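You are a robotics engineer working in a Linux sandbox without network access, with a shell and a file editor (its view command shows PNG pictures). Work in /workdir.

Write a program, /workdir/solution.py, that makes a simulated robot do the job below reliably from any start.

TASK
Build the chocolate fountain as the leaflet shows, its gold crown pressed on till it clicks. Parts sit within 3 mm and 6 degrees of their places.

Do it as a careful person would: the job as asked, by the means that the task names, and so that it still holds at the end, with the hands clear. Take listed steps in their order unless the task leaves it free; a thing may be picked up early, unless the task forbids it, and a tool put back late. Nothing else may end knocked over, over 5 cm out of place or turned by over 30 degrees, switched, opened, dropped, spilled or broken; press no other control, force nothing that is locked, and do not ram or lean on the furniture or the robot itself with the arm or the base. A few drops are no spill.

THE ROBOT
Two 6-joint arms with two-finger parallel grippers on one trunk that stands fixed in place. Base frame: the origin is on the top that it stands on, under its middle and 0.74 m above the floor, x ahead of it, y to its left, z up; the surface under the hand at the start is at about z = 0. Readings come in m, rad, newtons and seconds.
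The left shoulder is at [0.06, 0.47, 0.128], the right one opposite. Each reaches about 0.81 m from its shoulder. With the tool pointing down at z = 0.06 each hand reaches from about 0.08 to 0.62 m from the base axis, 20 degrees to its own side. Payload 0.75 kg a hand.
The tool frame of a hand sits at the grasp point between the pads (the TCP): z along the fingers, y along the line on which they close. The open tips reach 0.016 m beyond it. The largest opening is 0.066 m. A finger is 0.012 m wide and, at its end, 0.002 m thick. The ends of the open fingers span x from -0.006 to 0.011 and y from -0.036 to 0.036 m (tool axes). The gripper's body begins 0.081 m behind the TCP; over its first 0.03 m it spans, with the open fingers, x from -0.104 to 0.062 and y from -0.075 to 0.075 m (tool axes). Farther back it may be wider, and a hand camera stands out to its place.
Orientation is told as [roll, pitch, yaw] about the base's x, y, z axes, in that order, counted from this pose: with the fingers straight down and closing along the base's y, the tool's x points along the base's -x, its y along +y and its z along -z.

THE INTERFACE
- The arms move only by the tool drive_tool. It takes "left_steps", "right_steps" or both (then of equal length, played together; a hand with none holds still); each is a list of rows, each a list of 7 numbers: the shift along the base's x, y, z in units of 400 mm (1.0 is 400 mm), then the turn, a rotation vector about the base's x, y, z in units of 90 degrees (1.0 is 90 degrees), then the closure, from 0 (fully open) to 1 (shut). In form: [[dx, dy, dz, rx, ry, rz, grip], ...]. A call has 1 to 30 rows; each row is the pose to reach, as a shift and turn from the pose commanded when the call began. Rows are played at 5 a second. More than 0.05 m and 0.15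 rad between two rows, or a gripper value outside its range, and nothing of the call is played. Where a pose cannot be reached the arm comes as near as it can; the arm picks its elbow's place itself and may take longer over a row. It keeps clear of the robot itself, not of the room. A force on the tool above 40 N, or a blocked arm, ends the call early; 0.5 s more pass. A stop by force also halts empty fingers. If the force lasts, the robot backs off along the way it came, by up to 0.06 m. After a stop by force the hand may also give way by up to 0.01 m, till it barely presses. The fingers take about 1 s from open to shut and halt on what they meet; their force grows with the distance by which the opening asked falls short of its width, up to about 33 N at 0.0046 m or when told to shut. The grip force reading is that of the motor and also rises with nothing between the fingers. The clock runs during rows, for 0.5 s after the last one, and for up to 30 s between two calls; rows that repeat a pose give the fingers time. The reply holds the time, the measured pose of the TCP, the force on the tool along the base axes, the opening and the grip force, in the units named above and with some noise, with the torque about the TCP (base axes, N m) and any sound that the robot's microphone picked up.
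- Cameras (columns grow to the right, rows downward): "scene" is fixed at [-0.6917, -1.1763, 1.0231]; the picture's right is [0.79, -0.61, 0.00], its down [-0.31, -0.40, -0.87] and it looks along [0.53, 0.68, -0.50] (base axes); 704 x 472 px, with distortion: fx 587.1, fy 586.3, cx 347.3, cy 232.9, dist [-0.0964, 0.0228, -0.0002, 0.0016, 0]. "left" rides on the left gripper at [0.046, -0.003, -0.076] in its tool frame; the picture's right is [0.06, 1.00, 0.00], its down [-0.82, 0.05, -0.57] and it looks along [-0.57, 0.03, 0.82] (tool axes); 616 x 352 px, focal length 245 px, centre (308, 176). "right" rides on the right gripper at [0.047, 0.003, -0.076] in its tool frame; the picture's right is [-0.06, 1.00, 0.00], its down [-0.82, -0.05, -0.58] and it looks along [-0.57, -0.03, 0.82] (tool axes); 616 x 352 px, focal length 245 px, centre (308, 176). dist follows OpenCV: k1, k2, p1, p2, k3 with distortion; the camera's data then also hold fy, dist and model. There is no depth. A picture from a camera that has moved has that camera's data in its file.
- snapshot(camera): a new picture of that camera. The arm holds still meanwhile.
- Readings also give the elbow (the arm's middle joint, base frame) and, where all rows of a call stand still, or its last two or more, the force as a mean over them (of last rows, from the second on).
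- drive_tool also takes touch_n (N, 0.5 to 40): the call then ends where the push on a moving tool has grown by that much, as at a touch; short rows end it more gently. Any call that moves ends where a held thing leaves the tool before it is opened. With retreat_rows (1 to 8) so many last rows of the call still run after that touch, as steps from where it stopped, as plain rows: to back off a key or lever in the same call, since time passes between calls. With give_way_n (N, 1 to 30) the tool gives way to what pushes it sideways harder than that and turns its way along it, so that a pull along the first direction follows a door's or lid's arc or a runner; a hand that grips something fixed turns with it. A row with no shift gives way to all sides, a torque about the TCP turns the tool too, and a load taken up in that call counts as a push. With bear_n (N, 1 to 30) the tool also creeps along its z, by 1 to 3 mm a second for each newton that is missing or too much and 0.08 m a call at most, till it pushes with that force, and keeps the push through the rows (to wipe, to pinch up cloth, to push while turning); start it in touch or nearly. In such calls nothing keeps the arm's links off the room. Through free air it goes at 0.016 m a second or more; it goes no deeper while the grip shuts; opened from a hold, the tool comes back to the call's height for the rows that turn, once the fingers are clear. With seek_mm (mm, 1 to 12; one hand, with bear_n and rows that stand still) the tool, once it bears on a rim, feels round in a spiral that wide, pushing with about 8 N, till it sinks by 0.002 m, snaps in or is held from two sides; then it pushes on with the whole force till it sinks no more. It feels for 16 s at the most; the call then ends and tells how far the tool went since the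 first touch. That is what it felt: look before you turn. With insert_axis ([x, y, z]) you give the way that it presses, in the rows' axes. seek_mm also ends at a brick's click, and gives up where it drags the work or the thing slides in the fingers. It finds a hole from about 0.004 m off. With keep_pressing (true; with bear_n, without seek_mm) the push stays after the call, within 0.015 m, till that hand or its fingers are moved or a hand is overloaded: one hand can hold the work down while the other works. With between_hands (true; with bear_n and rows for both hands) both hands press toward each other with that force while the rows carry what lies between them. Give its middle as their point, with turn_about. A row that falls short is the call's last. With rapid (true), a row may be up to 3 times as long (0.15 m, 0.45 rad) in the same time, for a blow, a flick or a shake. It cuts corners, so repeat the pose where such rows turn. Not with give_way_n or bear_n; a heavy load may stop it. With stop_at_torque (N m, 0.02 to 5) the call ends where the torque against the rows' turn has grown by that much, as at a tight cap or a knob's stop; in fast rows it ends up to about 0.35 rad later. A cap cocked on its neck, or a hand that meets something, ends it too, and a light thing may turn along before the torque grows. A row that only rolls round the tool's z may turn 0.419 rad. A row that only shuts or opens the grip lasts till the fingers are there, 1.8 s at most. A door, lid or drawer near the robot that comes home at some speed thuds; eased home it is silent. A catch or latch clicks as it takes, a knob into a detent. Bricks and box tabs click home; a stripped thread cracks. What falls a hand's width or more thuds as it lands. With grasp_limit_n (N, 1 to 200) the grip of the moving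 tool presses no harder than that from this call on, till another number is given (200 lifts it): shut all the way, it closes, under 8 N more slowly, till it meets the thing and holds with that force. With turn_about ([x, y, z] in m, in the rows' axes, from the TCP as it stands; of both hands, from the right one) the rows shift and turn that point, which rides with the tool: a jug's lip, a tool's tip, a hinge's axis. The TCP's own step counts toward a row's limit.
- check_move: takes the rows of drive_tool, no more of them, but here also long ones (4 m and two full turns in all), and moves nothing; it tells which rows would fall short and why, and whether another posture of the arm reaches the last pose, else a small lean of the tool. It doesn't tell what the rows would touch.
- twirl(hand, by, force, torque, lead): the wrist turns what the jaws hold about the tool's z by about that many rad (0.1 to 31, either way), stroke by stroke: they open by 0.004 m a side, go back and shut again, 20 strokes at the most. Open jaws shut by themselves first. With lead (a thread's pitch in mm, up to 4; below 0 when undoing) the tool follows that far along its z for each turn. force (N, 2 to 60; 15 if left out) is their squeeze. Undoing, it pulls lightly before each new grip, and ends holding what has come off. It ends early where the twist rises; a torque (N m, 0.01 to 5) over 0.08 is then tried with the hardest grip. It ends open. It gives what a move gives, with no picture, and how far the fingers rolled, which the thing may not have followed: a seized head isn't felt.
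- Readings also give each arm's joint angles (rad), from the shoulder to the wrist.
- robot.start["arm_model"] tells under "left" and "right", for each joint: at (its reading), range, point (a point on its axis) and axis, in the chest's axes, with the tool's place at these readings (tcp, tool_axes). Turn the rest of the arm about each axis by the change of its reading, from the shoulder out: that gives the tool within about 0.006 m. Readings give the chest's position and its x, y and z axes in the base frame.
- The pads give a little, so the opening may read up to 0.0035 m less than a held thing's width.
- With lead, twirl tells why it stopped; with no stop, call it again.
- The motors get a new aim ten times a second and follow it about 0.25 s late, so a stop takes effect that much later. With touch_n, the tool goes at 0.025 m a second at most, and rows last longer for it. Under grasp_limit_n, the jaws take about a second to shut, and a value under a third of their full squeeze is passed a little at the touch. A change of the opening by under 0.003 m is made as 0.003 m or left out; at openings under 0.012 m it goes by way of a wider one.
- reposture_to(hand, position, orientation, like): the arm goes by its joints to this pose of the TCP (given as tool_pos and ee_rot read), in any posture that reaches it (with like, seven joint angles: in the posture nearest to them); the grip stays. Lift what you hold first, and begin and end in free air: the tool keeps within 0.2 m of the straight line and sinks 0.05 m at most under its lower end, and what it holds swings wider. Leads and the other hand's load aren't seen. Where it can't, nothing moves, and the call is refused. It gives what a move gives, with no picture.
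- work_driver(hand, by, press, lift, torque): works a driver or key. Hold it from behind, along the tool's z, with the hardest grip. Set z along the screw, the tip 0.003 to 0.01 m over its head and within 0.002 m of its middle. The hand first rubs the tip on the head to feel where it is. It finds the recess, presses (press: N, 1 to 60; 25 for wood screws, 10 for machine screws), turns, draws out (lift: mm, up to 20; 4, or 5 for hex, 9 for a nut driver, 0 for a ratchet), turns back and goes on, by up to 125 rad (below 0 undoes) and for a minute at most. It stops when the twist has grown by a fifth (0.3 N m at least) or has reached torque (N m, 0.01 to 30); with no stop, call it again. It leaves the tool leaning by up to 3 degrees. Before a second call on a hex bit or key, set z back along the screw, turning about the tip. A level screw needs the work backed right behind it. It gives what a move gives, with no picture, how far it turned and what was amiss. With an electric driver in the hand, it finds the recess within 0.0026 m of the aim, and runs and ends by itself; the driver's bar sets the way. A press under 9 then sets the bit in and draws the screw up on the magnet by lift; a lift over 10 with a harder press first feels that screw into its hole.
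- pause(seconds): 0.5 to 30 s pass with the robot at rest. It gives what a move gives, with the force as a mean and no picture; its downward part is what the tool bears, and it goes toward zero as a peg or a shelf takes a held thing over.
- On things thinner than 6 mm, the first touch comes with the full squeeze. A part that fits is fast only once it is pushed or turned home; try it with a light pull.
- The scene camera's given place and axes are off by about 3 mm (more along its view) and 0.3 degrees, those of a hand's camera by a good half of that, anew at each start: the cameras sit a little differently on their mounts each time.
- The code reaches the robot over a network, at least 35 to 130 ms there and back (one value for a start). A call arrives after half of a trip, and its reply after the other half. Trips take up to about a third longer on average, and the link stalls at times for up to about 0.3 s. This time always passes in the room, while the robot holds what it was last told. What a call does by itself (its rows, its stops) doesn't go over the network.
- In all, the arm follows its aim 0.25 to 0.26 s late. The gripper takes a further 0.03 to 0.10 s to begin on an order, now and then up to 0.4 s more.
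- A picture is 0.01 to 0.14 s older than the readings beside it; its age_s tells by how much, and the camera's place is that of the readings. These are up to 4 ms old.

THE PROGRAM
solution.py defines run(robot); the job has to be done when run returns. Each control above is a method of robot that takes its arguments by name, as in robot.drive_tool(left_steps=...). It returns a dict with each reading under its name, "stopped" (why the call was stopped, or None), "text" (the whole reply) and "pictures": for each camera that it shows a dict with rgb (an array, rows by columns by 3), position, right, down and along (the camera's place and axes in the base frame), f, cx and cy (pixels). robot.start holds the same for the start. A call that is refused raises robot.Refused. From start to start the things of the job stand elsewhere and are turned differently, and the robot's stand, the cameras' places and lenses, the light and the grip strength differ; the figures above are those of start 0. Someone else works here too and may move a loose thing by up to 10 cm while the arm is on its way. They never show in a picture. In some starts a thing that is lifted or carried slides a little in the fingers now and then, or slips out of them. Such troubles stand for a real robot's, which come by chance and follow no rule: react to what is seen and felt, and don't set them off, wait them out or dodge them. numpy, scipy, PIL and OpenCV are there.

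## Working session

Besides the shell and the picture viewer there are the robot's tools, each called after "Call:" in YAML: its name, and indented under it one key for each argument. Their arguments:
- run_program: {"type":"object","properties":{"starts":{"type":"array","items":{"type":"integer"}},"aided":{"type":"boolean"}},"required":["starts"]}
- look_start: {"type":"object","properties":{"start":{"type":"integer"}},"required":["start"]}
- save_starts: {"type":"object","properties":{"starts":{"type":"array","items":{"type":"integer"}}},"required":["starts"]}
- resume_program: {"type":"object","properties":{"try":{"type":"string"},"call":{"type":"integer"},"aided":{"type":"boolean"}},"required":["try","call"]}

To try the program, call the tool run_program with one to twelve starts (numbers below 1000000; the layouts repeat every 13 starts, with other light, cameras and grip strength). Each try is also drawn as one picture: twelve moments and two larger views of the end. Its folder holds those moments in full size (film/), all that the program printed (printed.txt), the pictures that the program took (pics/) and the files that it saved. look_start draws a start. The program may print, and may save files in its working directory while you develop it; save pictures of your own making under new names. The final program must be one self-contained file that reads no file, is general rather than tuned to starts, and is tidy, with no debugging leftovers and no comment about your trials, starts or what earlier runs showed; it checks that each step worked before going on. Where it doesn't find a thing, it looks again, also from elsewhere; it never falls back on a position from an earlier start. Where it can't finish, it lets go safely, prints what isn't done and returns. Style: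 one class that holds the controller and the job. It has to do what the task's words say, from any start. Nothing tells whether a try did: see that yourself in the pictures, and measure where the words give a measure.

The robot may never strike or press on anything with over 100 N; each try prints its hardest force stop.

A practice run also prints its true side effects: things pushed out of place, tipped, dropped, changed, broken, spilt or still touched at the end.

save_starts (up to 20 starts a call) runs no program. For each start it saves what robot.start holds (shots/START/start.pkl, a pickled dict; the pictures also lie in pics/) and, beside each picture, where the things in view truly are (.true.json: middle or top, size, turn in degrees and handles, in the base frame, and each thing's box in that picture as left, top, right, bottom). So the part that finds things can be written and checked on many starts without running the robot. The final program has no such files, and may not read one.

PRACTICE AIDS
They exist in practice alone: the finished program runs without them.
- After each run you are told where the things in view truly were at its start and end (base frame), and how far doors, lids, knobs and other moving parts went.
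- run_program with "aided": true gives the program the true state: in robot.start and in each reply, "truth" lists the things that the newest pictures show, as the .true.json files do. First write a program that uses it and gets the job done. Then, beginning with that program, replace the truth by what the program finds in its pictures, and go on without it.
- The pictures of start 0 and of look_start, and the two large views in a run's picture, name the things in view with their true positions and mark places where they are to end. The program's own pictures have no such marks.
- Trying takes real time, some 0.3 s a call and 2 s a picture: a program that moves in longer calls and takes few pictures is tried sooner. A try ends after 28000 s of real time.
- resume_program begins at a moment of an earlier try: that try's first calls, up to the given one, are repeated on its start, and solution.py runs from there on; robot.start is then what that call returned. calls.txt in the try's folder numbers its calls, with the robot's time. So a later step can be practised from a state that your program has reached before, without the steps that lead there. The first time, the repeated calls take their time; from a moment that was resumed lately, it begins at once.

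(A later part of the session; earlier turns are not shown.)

```bash
cd /workdir && cat dev/src/f_move.py dev/src/g_find.py
```

```text
    # ------------------------------------------------------------ planning

    def held(self, hand):
        return next((name for name, thing in self.things.items() if thing.parent == hand), None)

    def reach(self, hand, T):
        """Joint angles that truly bring the tool to the poses T; NaN where they come too near a limit."""
        q = joint_angles(hand, inverse(self.stand(hand)) @ T)
        motors = q - self.error(hand, "offset")
        fine = ((motors > JOINT_LOW + 0.1) & (motors < JOINT_HIGH - 0.1)).all(-1) & (motors[..., 2] > 0.55)
        return np.where(fine[..., None], q, np.nan)

    def balls(self, hand, q, gap=None):
        """Balls that cover the fingers, the palm, the forearm, the upper arm and what is held."""
        groups = list(arm_balls(hand, q, self.gap[hand] if gap is None else gap))
        name = self.held(hand)
        if name:
            cover = surface_balls(SHAPES[name])
            centres = carry(chain(hand, q)[0] @ inverse(self.where(hand)) @ self.where(name), cover[:, :3])
            groups.append(np.concatenate([centres, np.broadcast_to(cover[:, 3:], centres[..., :1].shape)], -1))
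        stand = self.stand(hand)
        return [np.concatenate([carry(stand, group[..., :3]), group[..., 3:]], -1) for group in groups]

    def clearance(self, hand, q, near=(), gap=None, avoid=None):
        """The least free space round an arm in each posture.

        The fingers and their load may come close to the things named in near, and then to the table;
        the hand is steered by sight of these things, so the space to them counts threefold.
        avoid are balls to keep away from; by default the other arm as it stands.
        """
        fingers, palm, forearm, upper, *load = self.balls(hand, q, gap)
        front, back = np.concatenate([fingers, *load], -2), np.concatenate([palm, forearm], -2)
        both = np.concatenate([front, back], -2)
        whole = np.concatenate([both, upper[..., 3:, :]], -2)
        x, y, z, radius = np.moveaxis(whole, -1, 0)
        low = back if near else both
        own = np.linalg.norm(both[..., :-forearm.shape[-2], None, :3] - upper[..., None, :, :3], axis=-1)
        spaces = [low[..., 2] - low[..., 3] - self.floor, TABLE[0][1] - x - radius,
                  np.maximum(np.minimum(TABLE[1][1] - y, y - TABLE[1][0]), z - CLUTTER_HEIGHT) - radius,
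                  own.min(-1) - 0.04 - both[..., :-forearm.shape[-2], 3]]
        spaces += [distance_to(shape, T, both[..., :3]) - both[..., 3] for shape, T in FIXTURES]
        for name, thing in self.things.items():
            if thing.parent not in HANDS:
                balls, worth = (back, 3) if name in near else (whole, 1)
                spaces.append(worth * (distance_to(SHAPES[name], self.where(name), balls[..., :3]) - balls[..., 3]))
        if self.leaflet is not None:
            local = carry(inverse(self.leaflet), whole[..., :3])
            spaces.append((local @ LEAFLET_HULL[:, :3].T + LEAFLET_HULL[:, 3]).max(-1) - radius - 0.01)
        if avoid is None:
            avoid = np.vstack(self.balls(OTHER[hand], self.joints(OTHER[hand])))
        least = np.min([space.min(-1) for space in spaces], axis=0)
        return np.minimum(least, ball_gap(whole, avoid)) if len(avoid) else least

    def rate(self, hand, T, wanted=0.03, **conditions):
        """For each sequence of poses, its joint angles, its clearance and how well it suits the arm."""
        q = self.reach(hand, T)
        with np.errstate(invalid="ignore"):
            fine = (q[..., 4] > 0.22).all(-1) & (np.abs(np.diff(q, axis=-2)) < 1.2).all((-1, -2))
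        space, merit = np.full((2,) + fine.shape, -np.inf)
        if fine.any():
            good = q[fine]
            space[fine] = self.clearance(hand, good, **conditions).min(-1)
            merit[fine] = (np.minimum(space[fine], wanted) + 0.02 * np.minimum(good[..., 4].min(-1), 0.55)
                           + 0.02 * np.minimum(good[..., 2].min(-1), 1.3)
                           - 0.002 * np.abs(good[..., [3, 5]]).mean(-2).sum(-1)
                           + 0.02 * np.minimum(np.minimum(good - JOINT_LOW, JOINT_HIGH - good).min((-1, -2)), 0.5))
        return q, space, merit

    def routes(self, hand, start, goal):
        """Yields lists of postures that lead from start to goal, the plainest first."""
        def tool(q):
            return self.stand(hand) @ chain(hand, q)[0]

        def raised(q, height):
            same = self.reach(hand, shifted(tool(q), height * UP))
            return same if np.abs(same - q).max() < 1.5 else q - [0, 2 * height, 0, 0, 0, 0]

        def straight(a, b):
            twist = twist_between(tool(a), tool(b), tool(a)[:3, 3])
            return [self.reach(hand, motion(share * twist, tool(a)[:3, 3]) @ tool(a)) for share in (0.25, 0.5, 0.75)]

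        def length(stops):
            return np.linalg.norm(np.diff(tool(stops)[:, :3, 3], axis=0), axis=1).sum() + 0.02 * len(stops)

        starts, goals = ([[]] + [[raised(q, height)] for height in (0.06, 0.13, 0.2, 0.28)] for q in (start, goal))
        plain = [np.array([start, *a, *middle, *b, goal]) for a, b in itertools.product(starts, goals)
                 for middle in ([], straight([start, *a][-1], [*b, goal][0]))]
        yield from sorted((stops for stops in plain if np.isfinite(stops).all()), key=length)
        random = np.random.default_rng(0)
        for size in np.linspace(0.1, 0.5, 80):
            a, b = (raised(q, random.uniform(0, 0.2)) for q in (start, goal))
            via = (a + b) / 2 + size * random.normal([0, -0.7, 0, 0, 0, 0], 1)
            via[4] = max(via[4], 0.25)
            yield [start, a, np.clip(via, JOINT_LOW + 0.3, JOINT_HIGH - 0.3), b, goal]

    def route(self, hand, goal, margin=0.03):
        """A route with more free space the farther it lies from both ends, on which a load stays nearly upright."""
        start, best = self.joints(hand), (-0.4 * margin, None)
        ends, up = self.clearance(hand, np.array([start, goal])) - 3 * MM, chain(hand, start)[0][2, :3]
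        for stops in self.routes(hand, start, goal):
            q = np.vstack([np.linspace(a, b, 2 + int(np.abs(b - a).max() / 0.04)) for a, b in zip(stops, stops[1:])])
            T = chain(hand, q)[0]
            way = np.r_[0, np.linalg.norm(np.diff(T[:, :3, 3], axis=0), axis=1).cumsum()]
            needed = np.minimum(margin, np.minimum(ends[0] + 0.1 * way, ends[1] + 0.1 * (way[-1] - way)))
            slack = (self.clearance(hand, q) - needed).min()
            if self.held(hand):
                slack = min(slack, 0.02 * ((T[:, 2, :3] @ up).min() - np.cos(LOAD_SWAY)))
            if slack >= 0:
                return stops
            best = max(best, (slack, stops), key=lambda option: option[0])
        if best[1] is None:
            raise RuntimeError(f"the {hand} arm has no free way")
        return best[1]

    # ------------------------------------------------------------ moving

    def aim(self, hand, q):
        """The motor angles to ask for, so that the links come to rest at q."""
        return q - self.play(hand, q) - [0, SHOULDER_GIVE * gravity_torques(hand, q)[0][0], 0, 0, 0, 0]

    def travel(self, hand, goal):
        """Goes through free air to a posture, in hops so short that the arm keeps to the route."""
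        stops = self.route(hand, goal)
        for a, b in zip(stops, stops[1:]):
            count = int(np.ceil((np.abs(b - a) * [1, 1, 1, 0.5, 0.7, 0.4]).max() / 0.7 - 1e-6))
            for q in np.linspace(a, b, count + 1)[1:]:
                motors = self.aim(hand, q)
                T = chain(hand, motors)[0]
                self.check(self.robot.reposture_to(
                    hand=hand, position=T[:3, 3].tolist(), like=np.insert(motors, 2, 0).tolist(),
                    orientation=Rotation.from_matrix(T[:3, :3] @ FINGERS_DOWN).as_euler("xyz").tolist()))

    def drive(self, hand, twists, **options):
        """Plays rows of shifts and turns, counted from the pose now commanded; returns the reply."""
        rows = np.c_[twists[:, :3] / 0.4, twists[:, 3:] / (np.pi / 2), np.full(len(twists), self.grip[hand])]
        return self.robot.drive_tool(**{hand + "_steps": rows.tolist()}, **options)

    def check(self, reply):
        """Takes over a reply, and objects if the move was stopped or a hold has given way."""
        before = self.gap
        self.take(reply)
        for hand in HANDS:
            if self.held(hand) and self.gap[hand] < before[hand] - 2.5 * MM:
                raise RuntimeError(f"the {self.held(hand)} has slipped")
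        if reply["stopped"]:
            raise RuntimeError(reply["stopped"])

    def shift(self, hand, step, turn=np.zeros(3), pace=10 * MM):
        """Moves the tool in a straight line, by pace in each row."""
        count = int(min(29, 1 + max(np.linalg.norm(step) / pace, np.linalg.norm(turn) / 0.05)))
        share = np.minimum(np.arange(1, count + 2) / count, 1)[:, None]
        self.check(self.drive(hand, share * np.r_[step, turn]))

    def steer(self, hand, goal, slack=1.5 * DEG, pace=10 * MM):
        """Moves the tool by what it lacks of the pose goal; a turn smaller than slack is left out."""
        now = self.where(hand)
        twist = twist_between(now, goal, now[:3, 3])
        self.shift(hand, twist[:3], twist[3:] * (np.linalg.norm(twist[3:]) > slack), pace)

    def go(self, hand, goal, within, pace=10 * MM):
        """Steers again and again, since the joints' friction holds the tool back."""
        for _ in range(6):
            if self.miss(hand, goal) > within:
                self.steer(hand, goal, pace=pace)

    def miss(self, hand, goal):
        return np.linalg.norm(self.where(hand)[:3, 3] - goal[:3, 3])

    def open_to(self, hand, gap):
        self.grip[hand] = float(np.clip(1 - gap / OPENING, 0, 1))
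        self.check(self.drive(hand, np.zeros((1, 6))))

    def posture(self, hand, heading, radius, height, tilt):
        """Joint angles with the tool at radius from the shoulder; heading counts toward the robot's middle."""
        yaw = -SIDE[hand] * heading * DEG
        place = SHOULDER[hand] * [1, 1, 0] + [radius * np.cos(yaw), radius * np.sin(yaw), height]
        return joint_angles(hand, pose(place, attitude(yaw, tilt * DEG)))

    def rest(self, hand):
        self.travel(hand, self.posture(hand, *REST))

    def hand_for(self, place):
        """The hand that is nearer to a place, with the other one put out of its way."""
        hand = min(HANDS, key=lambda hand: np.linalg.norm(place - SHOULDER[hand]))
        self.rest(OTHER[hand])
        return hand

    def face(self, hand, target, yaw, dip, distance, margin=0.035, **conditions):
        """Aims a camera at target, as nearly as it can along that yaw and dip and from that distance.

        The target shows beside the fingers. Tells whether there was room.
        """
        mount = self.mount[hand]
        sight = mount[:3, :3] @ [0, -np.sin(SIGHT_OFF_FINGERS), np.cos(SIGHT_OFF_FINGERS)]
        aside, steeper, farther = (axis.ravel() for axis in np.meshgrid(
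            np.arange(-90, 91, 15) * DEG, np.arange(-8, 25, 8) * DEG, np.arange(0, 0.2, 0.022)))
        R = attitude(yaw + aside, np.pi / 2 - dip - steeper - np.arctan2(-sight[0], sight[2]))
        places = target - np.einsum("nij,nj->ni", R, mount[:3, 3] + (distance + farther)[:, None] * sight)
        q, space, merit = self.rate(hand, pose(places, R)[:, None], margin + 5 * MM, **conditions)
        merit -= 0.1 * farther + 0.015 * np.abs(aside) + 0.025 * np.abs(steeper)
        best = np.where(space > margin, merit, -np.inf).argmax()
        if space[best] > margin:
            self.travel(hand, q[best, 0])
        return space[best] > margin


    # ------------------------------------------------------------ finding the things

    def survey(self):
        """Pictures of the table from above, from other places each time."""
        views, turn = [], next(self.survey_turns)
        for hand in HANDS:
            self.rest(OTHER[hand])
            for heading, *others in SURVEY:
                self.travel(hand, self.posture(hand, heading + turn, *others))
                views.append(self.look(hand))
        return views

    def look_round(self, hand, target, distance, angles):
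        """Yields views of target; angles are pairs of a yaw off the shoulder's line and a dip, in degrees."""
        for side, dip in angles:
            if self.face(hand, target, yaw_of(target - SHOULDER[hand]) + side * DEG, dip * DEG, distance):
                yield self.look(hand)

    def locate(self, views):
        """Notes in each view where its camera was and which pixels the hands leave free."""
        for view in views:
            with self.as_in(view):
                view.camera = self.camera(view.hand)[0]
                hulls = self.hand_shadows(view.hand, inverse(view.camera))
            pixels = grid((2, view.size[0]), (2, view.size[1]), 4)
            rays = 0.3 * ((pixels - np.r_[view.centre, 0]) / view.f + UP)
            hidden = np.any([hidden_by_hull(planes, rays) for planes in hulls], axis=0)
            view.free = cv2.resize((~hidden).astype(np.uint8).reshape(len(np.unique(pixels[:, 1])), -1),
                                   tuple(view.size), interpolation=cv2.INTER_NEAREST) > 0
            view.soft = cv2.GaussianBlur(view.directions, (0, 0), 1.3)
        return views

    def find_base(self, views):
        """Takes the biggest red patch on the table for the base."""
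        patches = [(0, None)]
        for view in self.locate(views):
            red = cv2.morphologyEx(tint_map(view, "red").astype(np.uint8), cv2.MORPH_OPEN, np.ones((2, 2)))
            for contour in cv2.findContours(red, cv2.RETR_EXTERNAL, cv2.CHAIN_APPROX_SIMPLE)[0]:
                corners = (cv2.convexHull(contour)[:, 0] - view.centre) / view.f
                rays = np.c_[corners, np.ones(len(corners))] @ view.camera[:3, :3].T
                if len(rays) > 4 and unit(rays)[:, 2].max() < -0.35:
                    spots = view.camera[:3, 3] + rays * (0.04 - view.camera[2, 3]) / rays[:, 2:]
                    middle, sides, _ = cv2.minAreaRect(spots[:, :2].astype(np.float32))
                    if TABLE[0][0] < middle[0] < TABLE[0][1] and TABLE[1][0] < middle[1] < TABLE[1][1]:
                        patches.append((min(sides), middle))
        width, middle = max(patches, key=lambda patch: patch[0])
        if width > 0.09:
            self.put("base", None, pose([*middle, 0]), spread(25, 0, 0))
        return width > 0.09

    def calibrate(self, hand):
        """Learns an arm's errors by looking at the base from several sides; returns the views that showed it."""
        views = self.look_round(hand, self.where("base")[:3, 3] + 0.05 * UP, 0.22, CALIBRATION)
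        good = [view for view in views if self.measure(view, "base", SURE_FIT)]
        if len(good) < 2:
            raise RuntimeError(f"the {hand} camera cannot make out the base")
        return good

    def read_label(self, views):
        """Turns the base so that its x axis points to its label, as a corner of its hexagonal spindle does."""
        T, angles = self.where("base"), np.arange(360) * DEG
        redness, count = np.zeros((2, 360))
        for view, height in itertools.product(self.locate(views), LABEL_HEIGHTS):
            points = carry(T, ring(LABEL_RADIUS, height, angles))
            colours, seen = read_map(view, view.image, carry(inverse(view.camera), points))
            seen &= (unit(view.camera[:3, 3] - points) * (ring(1, 0, angles) @ T[:3, :3].T)).sum(1) > 0.25
            redness += seen * (colours[:, 0] > 1.35 * colours[:, 1])
            count += seen
        label = (count - 2 * redness) / (count + 1)
        score = sum(np.roll(label, shift) for shift in range(-LABEL_SPAN // 2, LABEL_SPAN // 2 + 1))
        self.things["base"].pose[:3, :3] @= about(2, angles[score.argmax()])

    def vacant(self, places, name):
        """At which places a thing could stand, given the others that are known."""
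        others = [(SHAPES[other], self.where(other))
                  for other, thing in self.things.items() if thing.parent is None and other != name]
        free = [np.linalg.norm(places - T[:3, 3], axis=-1) > 0.85 * (shape.radius + SHAPES[name].radius)
                for shape, T in others + FIXTURES]
        if self.leaflet is not None:
            local = (places - self.leaflet[:3, 3]) @ self.leaflet[:3, :3]
            free.append((local[..., 0] < LEAFLET_FACE[0, 0]) | (np.abs(local[..., 1]) > LEAFLET_FACE[1, 1]))
        return np.all(free, axis=0)

    def find_leaflet(self, views):
        places, best = grid((0.3, TABLE[0][1]), (-0.5, 0.5), 5 * MM), (LEAFLET_SUPPORT, None)
        for yaw in np.arange(-10, 11, 2) * DEG:
            support, share = np.sum([leaflet_support(view, places, yaw) for view in views], axis=0)
            score = support / (share + 1)
            if score.max() > best[0]:
                best = score.max(), pose(places[score.argmax()], about(2, yaw))
        self.leaflet = best[1]

    def explore(self):
        """Finds the base, learns the arms' errors from it and finds all the parts."""
        views = self.survey()
        if not self.find_base(views):
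            views += self.survey()
            if not self.find_base(views):
                raise RuntimeError("the base is not to be seen")
        close = []
        for hand in HANDS[::-1]:
            self.rest(OTHER[hand])
            close += self.calibrate(hand)
            self.rest(hand)
        self.read_label(close)
        self.find_leaflet(self.locate(views))
        for name in sorted(SHAPES.keys() - {"base", "auger"}, key=lambda name: -SHAPES[name].radius):
            if not self.spot(views, name, SURE_FIND, [0]):
                self.search_table(name)
        self.put("auger", "holder", shifted(self.where("holder"), SHAPES["holder"].height * UP), ON_PEG)
        self.floor = 0

    def spot(self, views, name, least, tilts, region=TABLE):
        """Puts a thing on the table as the views bear out best, at one of tilts; tells whether they do so enough."""
        def merit(candidate):
            support, T = candidate
            self.put(name, None, T, LYING if abs(T[2, 2]) < 0.9 else ON_TABLE)
            scores = self.scores(views, name)
            return support / 2 + sum(scores) / (len(scores) + 0.5)

        places, views = grid(*region, 4 * MM), self.locate(views)
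        places = places[self.vacant(places, name)]
        candidates = [found for tilt in tilts for found in likely_poses(views, SHAPES[name], tilt, places)]
        return merit(max(candidates, key=merit)) >= least and self.confirm(views, name)

    def search_table(self, name):
        """Looks for a thing on the table, by turns round its likeliest place and all over. Returns the views."""
        for least in (SURE_FIND, FAINT_FIND):
            place = self.where(name)[:3, 3] * [1, 1, 0]
            views = list(self.look_round(self.hand_for(place), place, 0.3, SEARCH))
            if len(views) > 1 and self.spot(views, name, least, place[:2, None] + [-0.15, 0.15]):
                return views
            views += self.survey()
            if self.spot(views, name, least):
                return views
        raise RuntimeError(f"the {name} is not to be found")

    def search_tower(self, name):
        """Tells whether a part is on the tower, on its seat or stuck above it."""
        seat = self.seat(name)
        views = list(self.look_round(self.hand_for(seat), seat + SHAPES[name].height / 2 * UP, 0.2, SIDE_VIEWS))
        for view in views:
            self.measure(view, "base")
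        heights = np.arange(0, PARTS[name].gates[0][1] + 5 * MM, 10 * MM)
        poses = pose(seat + heights[:, None] * UP)
        return len(views) > 1 and self.guess(views, name, "base", poses, ON_TOWER) and self.confirm(views, name)

    def search_holder(self):
        """Finds the holder again and tells whether the auger is on it."""
        views = self.search_table("holder")
        top = shifted(self.where("holder"), SHAPES["holder"].height * UP)
        return self.guess(views, "auger", "holder", [top], ON_PEG)

    def search(self, name):
        """Finds a part that has left its place."""
        last = self.where(name)[:3, 3] * [1, 1, 0]
        self.floor = TALLEST_THING
        try:
            if np.linalg.norm(last - self.where("base")[:3, 3]) < 0.1 and self.search_tower(name):
                return self.accept(name)
            if name != "auger" or not self.search_holder():
                self.put(name, None, pose(last), ON_TABLE)
                self.search_table(name)
        except self.troubles:
            self.put(name, None, pose(last), ON_TABLE)
            raise
        finally:
            self.floor = 0

    def search_base(self, hand):
        views = self.look_round(hand, self.where("base")[:3, 3] + 0.05 * UP, 0.32, SEARCH)
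        self.base_seen = any(self.follow(view, "base", spread(40, 0, 0)) for view in views)
        if not self.base_seen:
            raise RuntimeError("the base is not to be found")
        if "auger" not in self.tower:
            self.read_label(self.calibrate(hand))
```

```bash
cd /workdir && cat dev/src/h_pick.py dev/src/i_place.py dev/src/j_job.py
```

```text
    # ------------------------------------------------------------ picking up

    def grasps(self, name, foot, yaws, tilt):
        """Tool poses that grip an upright part from the directions yaws."""
        R, past = attitude(yaws, tilt), PARTS[name].depth * np.sin(tilt) - PAD_WIDTH / 2 * np.cos(tilt)
        return pose(foot + ring(past, PARTS[name].tip, yaws) - R @ FINGER_CORNER, R)

    def seat(self, name):
        return self.where("base")[:3, 3] + PARTS[name].seat * UP

    def hover(self, name):
        """The height over its seat at which a part is well clear of the tower."""
        top = max(self.where(below)[2, 3] + SHAPES[below].height for below in self.tower)
        return top + 0.035 - PARTS[name].seat

    def way_down(self, name, seated):
        """For tool poses with the part on its seat: the ways from above the tower to there and away."""
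        high = self.hover(name) * UP
        return np.stack([shifted(seated, high), shifted(seated, high / 2), seated, backed(seated, 0.07)], 1)

    def allowed(self, hand, q, margin):
        """Whether the robot lets a hand come into a posture, and by margin nearer to its own foot."""
        now, T = chain(hand, self.motors[hand])[0], chain(hand, self.aim(hand, q))[0]
        step = T[:3, 3] - now[:3, 3] + margin * (unit((SHOULDER[hand] - T[:3, 3]) * [1, 1, 0]) - UP)
        row = np.r_[step / 0.4, rotation_vector(T[:3, :3] @ now[:3, :3].T) / (np.pi / 2), 0]
        return "no clear posture" not in self.robot.check_move(**{hand + "_steps": [row.tolist()]})["text"]

    def plan(self, name):
        """Chooses the hand, the lean of its fingers and the side from which it takes a part.

        A hold with which the part cannot be put on comes last: it serves to move the part to a better spot.
        """
        yaws, gap, options = np.arange(0, 360, 7.5) * DEG, min(OPENING, PARTS[name].width + SPARE_GAP), []
        near = [name] + {"holder": ["holder"], "base": self.tower, None: []}[self.things[name].parent]
        for hand, tilt in itertools.product(HANDS, PARTS[name].tilts):
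            way = self.way_down(name, self.grasps(name, self.seat(name), yaws, tilt))
            _, room, ease = self.rate(hand, way, near=[name] + self.tower, gap=PARTS[name].width, avoid=())
            grasp = self.grasps(name, self.where(name)[:3, 3], yaws, tilt)
            way = np.stack([backed(grasp, back) for back in (*APPROACH[:2], 0)] + [shifted(grasp, LIFT * UP)], 1)
            q, space, merit = self.rate(hand, way, near=near, gap=gap, avoid=())
            direct = room[ease.argmax()] > 3 * MM
            if direct:
                space, merit = np.minimum(space, room[ease.argmax()]), merit + ease.max()
            merit += 2 * np.minimum(space, 12 * MM) + 0.01 * min(tilt, 30 * DEG)
            options += [Record(hand=hand, tilt=tilt, yaw=yaws[i], gap=gap, q=q[i], merit=merit[i], direct=direct)
                        for i in np.flatnonzero(space > 3 * MM)]
        options.sort(key=lambda option: -option.merit)
        for direct, margin in itertools.product((True, False), (8 * MM, 3 * MM, 0)):
            for option in [option for option in options if option.direct == direct][:40]:
                if self.allowed(option.hand, option.q[2], margin):
                    return option
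        raise RuntimeError(f"no hand can get at the {name}")

    def sight(self, hand, name):
        """Makes sure that a thing still stands where it did, and corrects its place."""
        view = self.look(hand)
        if SHAPES[name].helix:
            self.guess([view], name, self.things[name].parent, [self.where(name)], ON_PEG)
        if not self.follow(view, name, spread(6, 0, 0)):
            raise RuntimeError(f"the {name} is not where it was")

    def pick(self, name):
        """Takes a part from where it stands and lifts it."""
        plan, spec = self.plan(name), PARTS[name]
        hand, standing = plan.hand, "holder" if self.things[name].parent == "holder" else name
        self.rest(OTHER[hand])
        self.open_to(hand, plan.gap)
        if self.face(hand, self.where(name)[:3, 3], plan.yaw, 55 * DEG, 0.3):
            self.sight(hand, standing)
        self.travel(hand, plan.q[0])
        for distances in [[back] for back in APPROACH] + [CLOSING_IN]:
            self.sight(hand, name)
            goal = self.grasps(name, self.where(name)[:3, 3], np.array([plan.yaw]), plan.tilt)[0]
            for back in distances:
                self.steer(hand, backed(goal, back), slack=(1.5 if back in APPROACH else 4) * DEG)
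        self.go(hand, goal, 2.5 * MM)
        if self.miss(hand, goal) > 3.5 * MM:
            raise RuntimeError(f"the fingers do not get round the {name}")
        self.open_to(hand, 0)
        if not spec.width - 6 * MM < self.gap[hand] < spec.width + 3 * MM:
            raise RuntimeError(f"the fingers have no proper hold of the {name}")
        if self.things[name].parent != "base":
            self.origin = self.where(name)[:3, 3] * [1, 1, 0]
        self.tries_left = TRIES_PER_HOLD
        self.put(name, hand, self.where(name), IN_HAND)
        self.check_hold(hand, name)
        self.reset((hand, "load"), np.diag(1.5 * ARM_ERRORS["sag"]))
        self.lift_clear(hand, name)
        self.check_hold(hand, name)

    def lift_clear(self, hand, name):
        """Draws the held part straight up; in short steps as long as it is on the tower or on the holder."""
        start, foot = self.where(hand), self.where(name)[:3, 3]
        over = [other for other in ("base", "holder") if np.linalg.norm((foot - self.where(other)[:3, 3])[:2]) < 0.03]
        top = PARTS[name].seat + self.hover(name) if "base" in over else LIFT + 0.02 * len(over)
        for height in np.arange(foot[2] + 8 * MM, top - 0.03, 8 * MM) if over else ():
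            self.steer(hand, shifted(start, (height - foot[2]) * UP), pace=4 * MM)
        self.go(hand, shifted(start, max(0, top - foot[2]) * UP), 12 * MM, pace=5 * MM)

    def slips(self, hand):
        """The ways in which a part may have slid down or swung round between the fingers."""
        down = -self.where(hand)[2, :3]
        return [pose(way * down) for way in SLIDES] + [pose(4 * MM * down, about(1, turn)) for turn in SWINGS]

    def sees_hold(self, hand, name):
        """Finds out how a part now sits in the fingers; tells whether that could be seen."""
        view = self.look(hand)
        self.loosen(name, CREEP)
        return self.follow(view, name, SLIP, SURE_FIT) or self.follow(view, name, SLIP, FAINT_FIT, self.slips(hand))

    def check_hold(self, hand, name):
        if not self.sees_hold(hand, name):
            raise RuntimeError(f"the {name} is not to be made out in the fingers")

    def set_down(self, hand, name):
        """Stands the held part on a free spot of the table, near where it came from, and lets go."""
        self.rest(OTHER[hand])
        hold, turns = inverse(self.where(name)) @ self.where(hand), about(2, np.arange(0, 360, 20) * DEG)
        spots = np.repeat(self.origin + grid((-0.12, 0.13), (-0.12, 0.13), 0.04), len(turns), 0)
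        stood = pose(spots, np.tile(turns, (len(spots) // len(turns), 1, 1))) @ hold
        way = np.stack([shifted(stood, LIFT * UP), stood, backed(stood, 0.07)], 1)
        q, space, merit = self.rate(hand, way, near=[name], avoid=())
        awkward = np.abs(np.linalg.norm((spots - SHOULDER[hand])[:, :2], axis=1) - HANDY_REACH)
        order = np.argsort(0.1 * awkward + 0.03 * np.linalg.norm(spots - self.origin, axis=1) - merit)[:30]
        best = next((i for i in order if space[i] > 5 * MM and self.allowed(hand, q[i, 1], 3 * MM)), None)
        if best is None:
            raise RuntimeError(f"there is no room to put the {name} down")
        self.travel(hand, q[best, 0])
        self.sees_hold(hand, name)
        standing = stood[best] @ inverse(hold)
        for height in (0.03, 0.014, 0.006, 0.001, -0.002):
            self.steer(hand, shifted(standing @ inverse(self.where(name)) @ self.where(hand), height * UP), pace=5 * MM)
        self.put(name, None, pose(self.where(name)[:3, 3] * [1, 1, 0]), ON_TABLE)
        self.release(hand, name)

    def release(self, hand, name):
        self.reset((hand, "load"), np.diag(ARM_ERRORS["load"]))
        self.open_to(hand, PARTS[name].width + 14 * MM)
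        self.go(hand, backed(self.where(hand), 0.07), 12 * MM, pace=6 * MM)

    # ------------------------------------------------------------ putting on

    def bring(self, hand, name):
        """Carries the held part upright over the tower; returns the balls that the arm sweeps from there on."""
        turns = np.arange(30, 360, 60 if name == "auger" else 7.5) * DEG + yaw_of(self.where("base")[:3, 0])
        for _ in range(3):
            hold = inverse(self.where(name)) @ self.where(hand)
            way = self.way_down(name, pose(self.seat(name), about(2, turns)) @ hold)
            q, space, merit = self.rate(hand, way, near=self.tower, avoid=())
            best = (merit - 0.002 * np.nan_to_num(np.abs(q[:, 0] - self.joints(hand))[:, 3:].sum(1))).argmax()
            if space[best] < 0:
                break
            self.travel(hand, q[best, 0])
            self.check_hold(hand, name)
            if tilt_of(self.where(name)) < 6 * DEG:
                return np.concatenate(self.balls(hand, q[best]), 1).reshape(-1, 4)
        self.tries_left = 0
        raise RuntimeError(f"the {name} cannot be put on as it is held")

    def watch(self, eye, target, swept):
        """Puts a camera where it sees target crosswise to the other hand, and keeps out of that one's way."""
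        own = yaw_of(target - SHOULDER[eye])
        crosswise = own + wrap(yaw_of(self.where(OTHER[eye])[:3, 1]) - own, np.pi)
        if not self.face(eye, target, crosswise, 22 * DEG, 0.16, 0.025, avoid=swept):
            raise RuntimeError(f"the {eye} hand finds no place to watch from")

    def observe(self, hand, name, onto):
        """Looks with both cameras at the tower and the part that is being put on."""
        self.check_hold(hand, name)
        view = self.look(OTHER[hand])
        self.base_seen = self.measure(view, "base", FAINT_FIT)
        if not self.base_seen:
            raise RuntimeError("the base is not where it was")
        if onto != "base":
            self.measure(view, onto)
        if not self.measure(view, name):
            self.follow(view, name, SLIP, moves=self.slips(hand))

    def misfit(self, name, onto, gate):
        """A part's height over its seat, the level way from its mouth to the gate, and the turn that rights it."""
        spec, T, below = PARTS[name], self.where(name), self.where(onto)
        mouth = T[:3, 3] + spec.mouth * T[:3, 2]
        centre = below[:3, 3] + below[:3, 2] * (spec.seat + gate + spec.mouth - below[2, 3])
        turn = np.cross(T[:3, 2], UP)
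        if name == "auger":
            wanted = yaw_of(self.where("base")[:3, 0]) + AUGER_TURNS[self.tries_left - 1]
            turn[2] = wrap(wanted - yaw_of(T[:3, 0]), 60 * DEG)
        height = mouth[2] - spec.mouth - spec.seat
        return Record(height=height, mouth=mouth, aside=(centre - mouth) * [1, 1, 0], turn=turn)

    def line_up(self, hand, name, onto, gate):
        """Lowers the held part in ever smaller steps to just above a gate, upright and on its axis."""
        seen_at = np.inf
        for _ in range(50):
            left = self.misfit(name, onto, gate).height - gate
            if not 0.65 * seen_at - 1 * MM < left < seen_at + 4 * MM:
                self.observe(hand, name, onto)
                seen_at = left
            misfit = self.misfit(name, onto, gate)
            left = misfit.height - gate
            astray = np.linalg.norm(misfit.aside) > 1.5 * MM + 0.3 * abs(left) or tilt_of(self.where(name)) > 4 * DEG
            if left < (-2.5 * MM if astray else 1.3 * MM):
                return
            turn = misfit.turn * (left > 10 * MM and np.linalg.norm(misfit.turn) > 0.7 * DEG)
            drop = min(0, left - 15 * MM) if astray else np.clip(0.3 * left, 1 * MM, 25 * MM)
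            step = (misfit.aside * (0.9 if left > 10 * MM else 0.6) - drop * UP
                    + np.cross(turn, self.where(hand)[:3, 3] - misfit.mouth))
            self.shift(hand, step, turn, pace=6 * MM)
        raise RuntimeError(f"the {name} does not come into line with the {onto}")

    def enter(self, hand, name, onto, gate):
        """Pushes the mouth through a gate; feels for the hole if the part stands on the rim."""
        for push, gain in ((6 * MM, 0.3), (3 * MM, 1.5), (0, 0)):
            if push:
                self.shift(hand, gain * self.misfit(name, onto, gate).aside - push * UP, pace=3 * MM)
            else:
                self.take(self.drive(hand, np.zeros((3, 6)), bear_n=5, seek_mm=3, insert_axis=[0, 0, -1]))
            self.observe(hand, name, onto)
            if self.misfit(name, onto, gate).height < gate - 2.5 * MM:
                return
        raise RuntimeError(f"the {name} does not go onto the {onto}")

    def settle(self, hand, name, onto, gate):
        """Lowers the part till it is on its seat or goes no farther."""
        for _ in range(8):
            height = self.misfit(name, onto, gate).height
            if height < 0.5 * MM:
                return
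            self.shift(hand, -min(height + 1 * MM, 12 * MM) * UP, pace=4 * MM)
            self.observe(hand, name, onto)
            if self.misfit(name, onto, gate).height > height - 0.2 * min(height, 12 * MM):
                return

    def put_on(self, name):
        hand, spec = self.things[name].parent, PARTS[name]
        swept = self.bring(hand, name)
        self.clicked &= name != "crown"
        for onto, gate in spec.gates:
            self.watch(OTHER[hand], self.seat(name) + (gate + spec.mouth) * UP, swept)
            self.line_up(hand, name, onto, gate)
            self.enter(hand, name, onto, gate)
        self.settle(hand, name, *spec.gates[-1])
        self.put(name, "base", self.where(name), spread(0.6, 1, 0.8, 5 * (name == "auger")))
        self.release(hand, name)
        seen = False
        for view in map(self.look, HANDS):
            self.measure(view, "base")
            seen |= self.follow(view, name, spread(1, 6, 2))
        if seen:
            self.accept(name)
        if name not in self.tower:
            raise RuntimeError(f"the {name} is not on its seat")

    def accept(self, name):
        """Counts a part to the tower if it is on its seat."""
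        T = self.where(name)
        if (np.abs(T[:3, 3] - self.seat(name)) < SEATED).all() and tilt_of(T) < 5 * DEG:
            self.tower.append(name)

    def press(self, name):
        """Sets both fingertips into the crown's bowl and bears down till it clicks."""
        hand = self.hand_for(self.seat(name))
        self.open_to(hand, PRESS_GAP)
        yaw, tilts = yaw_of(self.seat(name) - SHOULDER[hand])[None], PARTS[name].tilts
        inside = np.concatenate([self.grasps(name, self.seat(name), yaw, tilt) for tilt in tilts])
        q, space, merit = self.rate(hand, np.stack([shifted(inside, 0.05 * UP), inside], 1), near=self.tower)
        if space.max() < 0:
            raise RuntimeError(f"no hand can press the {name}")
        self.travel(hand, q[merit.argmax(), 0])
        above = self.where(hand)
        try:
            for height in (0.03, 0.018, 0.008, 0.002):
                if not self.follow(self.look(hand), name, spread(2, 0, 0)):
                    self.tower.remove(name)
                    raise RuntimeError(f"the {name} is not to be seen on the column")
                goal = self.grasps(name, self.where(name)[:3, 3], yaw, tilts[merit.argmax()])[0]
                self.steer(hand, shifted(goal, height * UP), pace=5 * MM)
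            self.bear_down(hand)
        finally:
            self.open_to(hand, PRESS_GAP - 8 * MM)
            self.go(hand, above, 12 * MM, pace=6 * MM)
        self.follow(self.look(hand), name, spread(1, 2, 0))
        if not self.clicked:
            raise RuntimeError(f"the {name} has not clicked")

    def bear_down(self, hand):
        """Pushes ever harder and keeps the tool from straying, till a click is heard; then eases off."""
        start, led = self.where(hand), np.zeros(6)
        while not self.clicked and self.reply[hand + "_ft_force"][2] < PRESS_LIMIT and led[2] > -0.12:
            now = self.where(hand)
            twist = twist_between(now, start, now[:3, 3])
            twist[2] = -PRESS_STEP
            self.shift(hand, twist[:3], twist[3:], pace=4 * MM)
            led += twist
        self.shift(hand, -led[:3], -led[3:], pace=6 * MM)

    # ------------------------------------------------------------ the job

    def withdraw(self, hand):
        """Opens an empty hand and draws it back from whatever it is close to."""
        self.reset((hand, "load"), np.diag(ARM_ERRORS["load"]))
        self.open_to(hand, OPENING)
        if self.clearance(hand, self.joints(hand)[None])[0] < 0.025:
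            self.go(hand, backed(self.where(hand), 0.07), 12 * MM, pace=6 * MM)

    def get_clear(self):
        """Lifts a part that is still held off what it is on, and frees the empty hands."""
        self.take(self.robot.pause(seconds=0.5))
        for hand in HANDS:
            name = self.held(hand)
            if name and self.gap[hand] > EMPTY_GAP:
                self.lift_clear(hand, name)
                continue
            if name:
                self.put(name, None, pose(self.where(name)[:3, 3] * [1, 1, 0]), ON_TABLE)
            self.withdraw(hand)

    def recover(self, name):
        """After a mishap, finds out where the part is now. A hold that has failed too often is given up."""
        self.get_clear()
        hand = self.things[name].parent
        if not self.base_seen:
            self.search_base(OTHER[hand] if hand in HANDS else self.hand_for(self.seat(name)))
        if hand in HANDS:
            self.tries_left = max(0, self.tries_left - 1)
            if not self.tries_left or not self.sees_hold(hand, name):
                self.set_down(hand, name)
        elif name not in self.tower:
            self.search(name)

    def add(self, name):
        """Does one step of the leaflet, and tries again where something goes wrong."""
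        for attempt in range(ATTEMPTS):
            try:
                if attempt:
                    self.recover(name)
                if name not in self.tower:
                    if self.things[name].parent not in HANDS:
                        self.pick(name)
                    self.put_on(name)
                if name == "crown" and not self.clicked:
                    self.press(name)
                return
            except self.troubles as trouble:
                print(f"Trouble with the {name}: {trouble}")
        raise RuntimeError(f"the {name} could not be put on")

    def finish(self):
        """Puts down what is still held and takes the hands away."""
        try:
            self.get_clear()
            for hand in filter(self.held, HANDS):
                self.set_down(hand, self.held(hand))
            for hand in HANDS:
                self.rest(hand)
        except self.troubles as trouble:
            print(f"The hands stay where they are: {trouble}")

    def build(self):
        """Does the whole job and tells what is left undone."""
        steps = list(PARTS)
        try:
            self.explore()
            while steps:
                self.add(steps[0])
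                del steps[0]
        except self.troubles as trouble:
            print(f"Giving up: {trouble}")
        self.finish()
        print(f"Not done: {', '.join(steps)}" if steps else "The fountain is built and its crown has clicked.")


def run(robot):
    FountainBuilder(robot).build()
```

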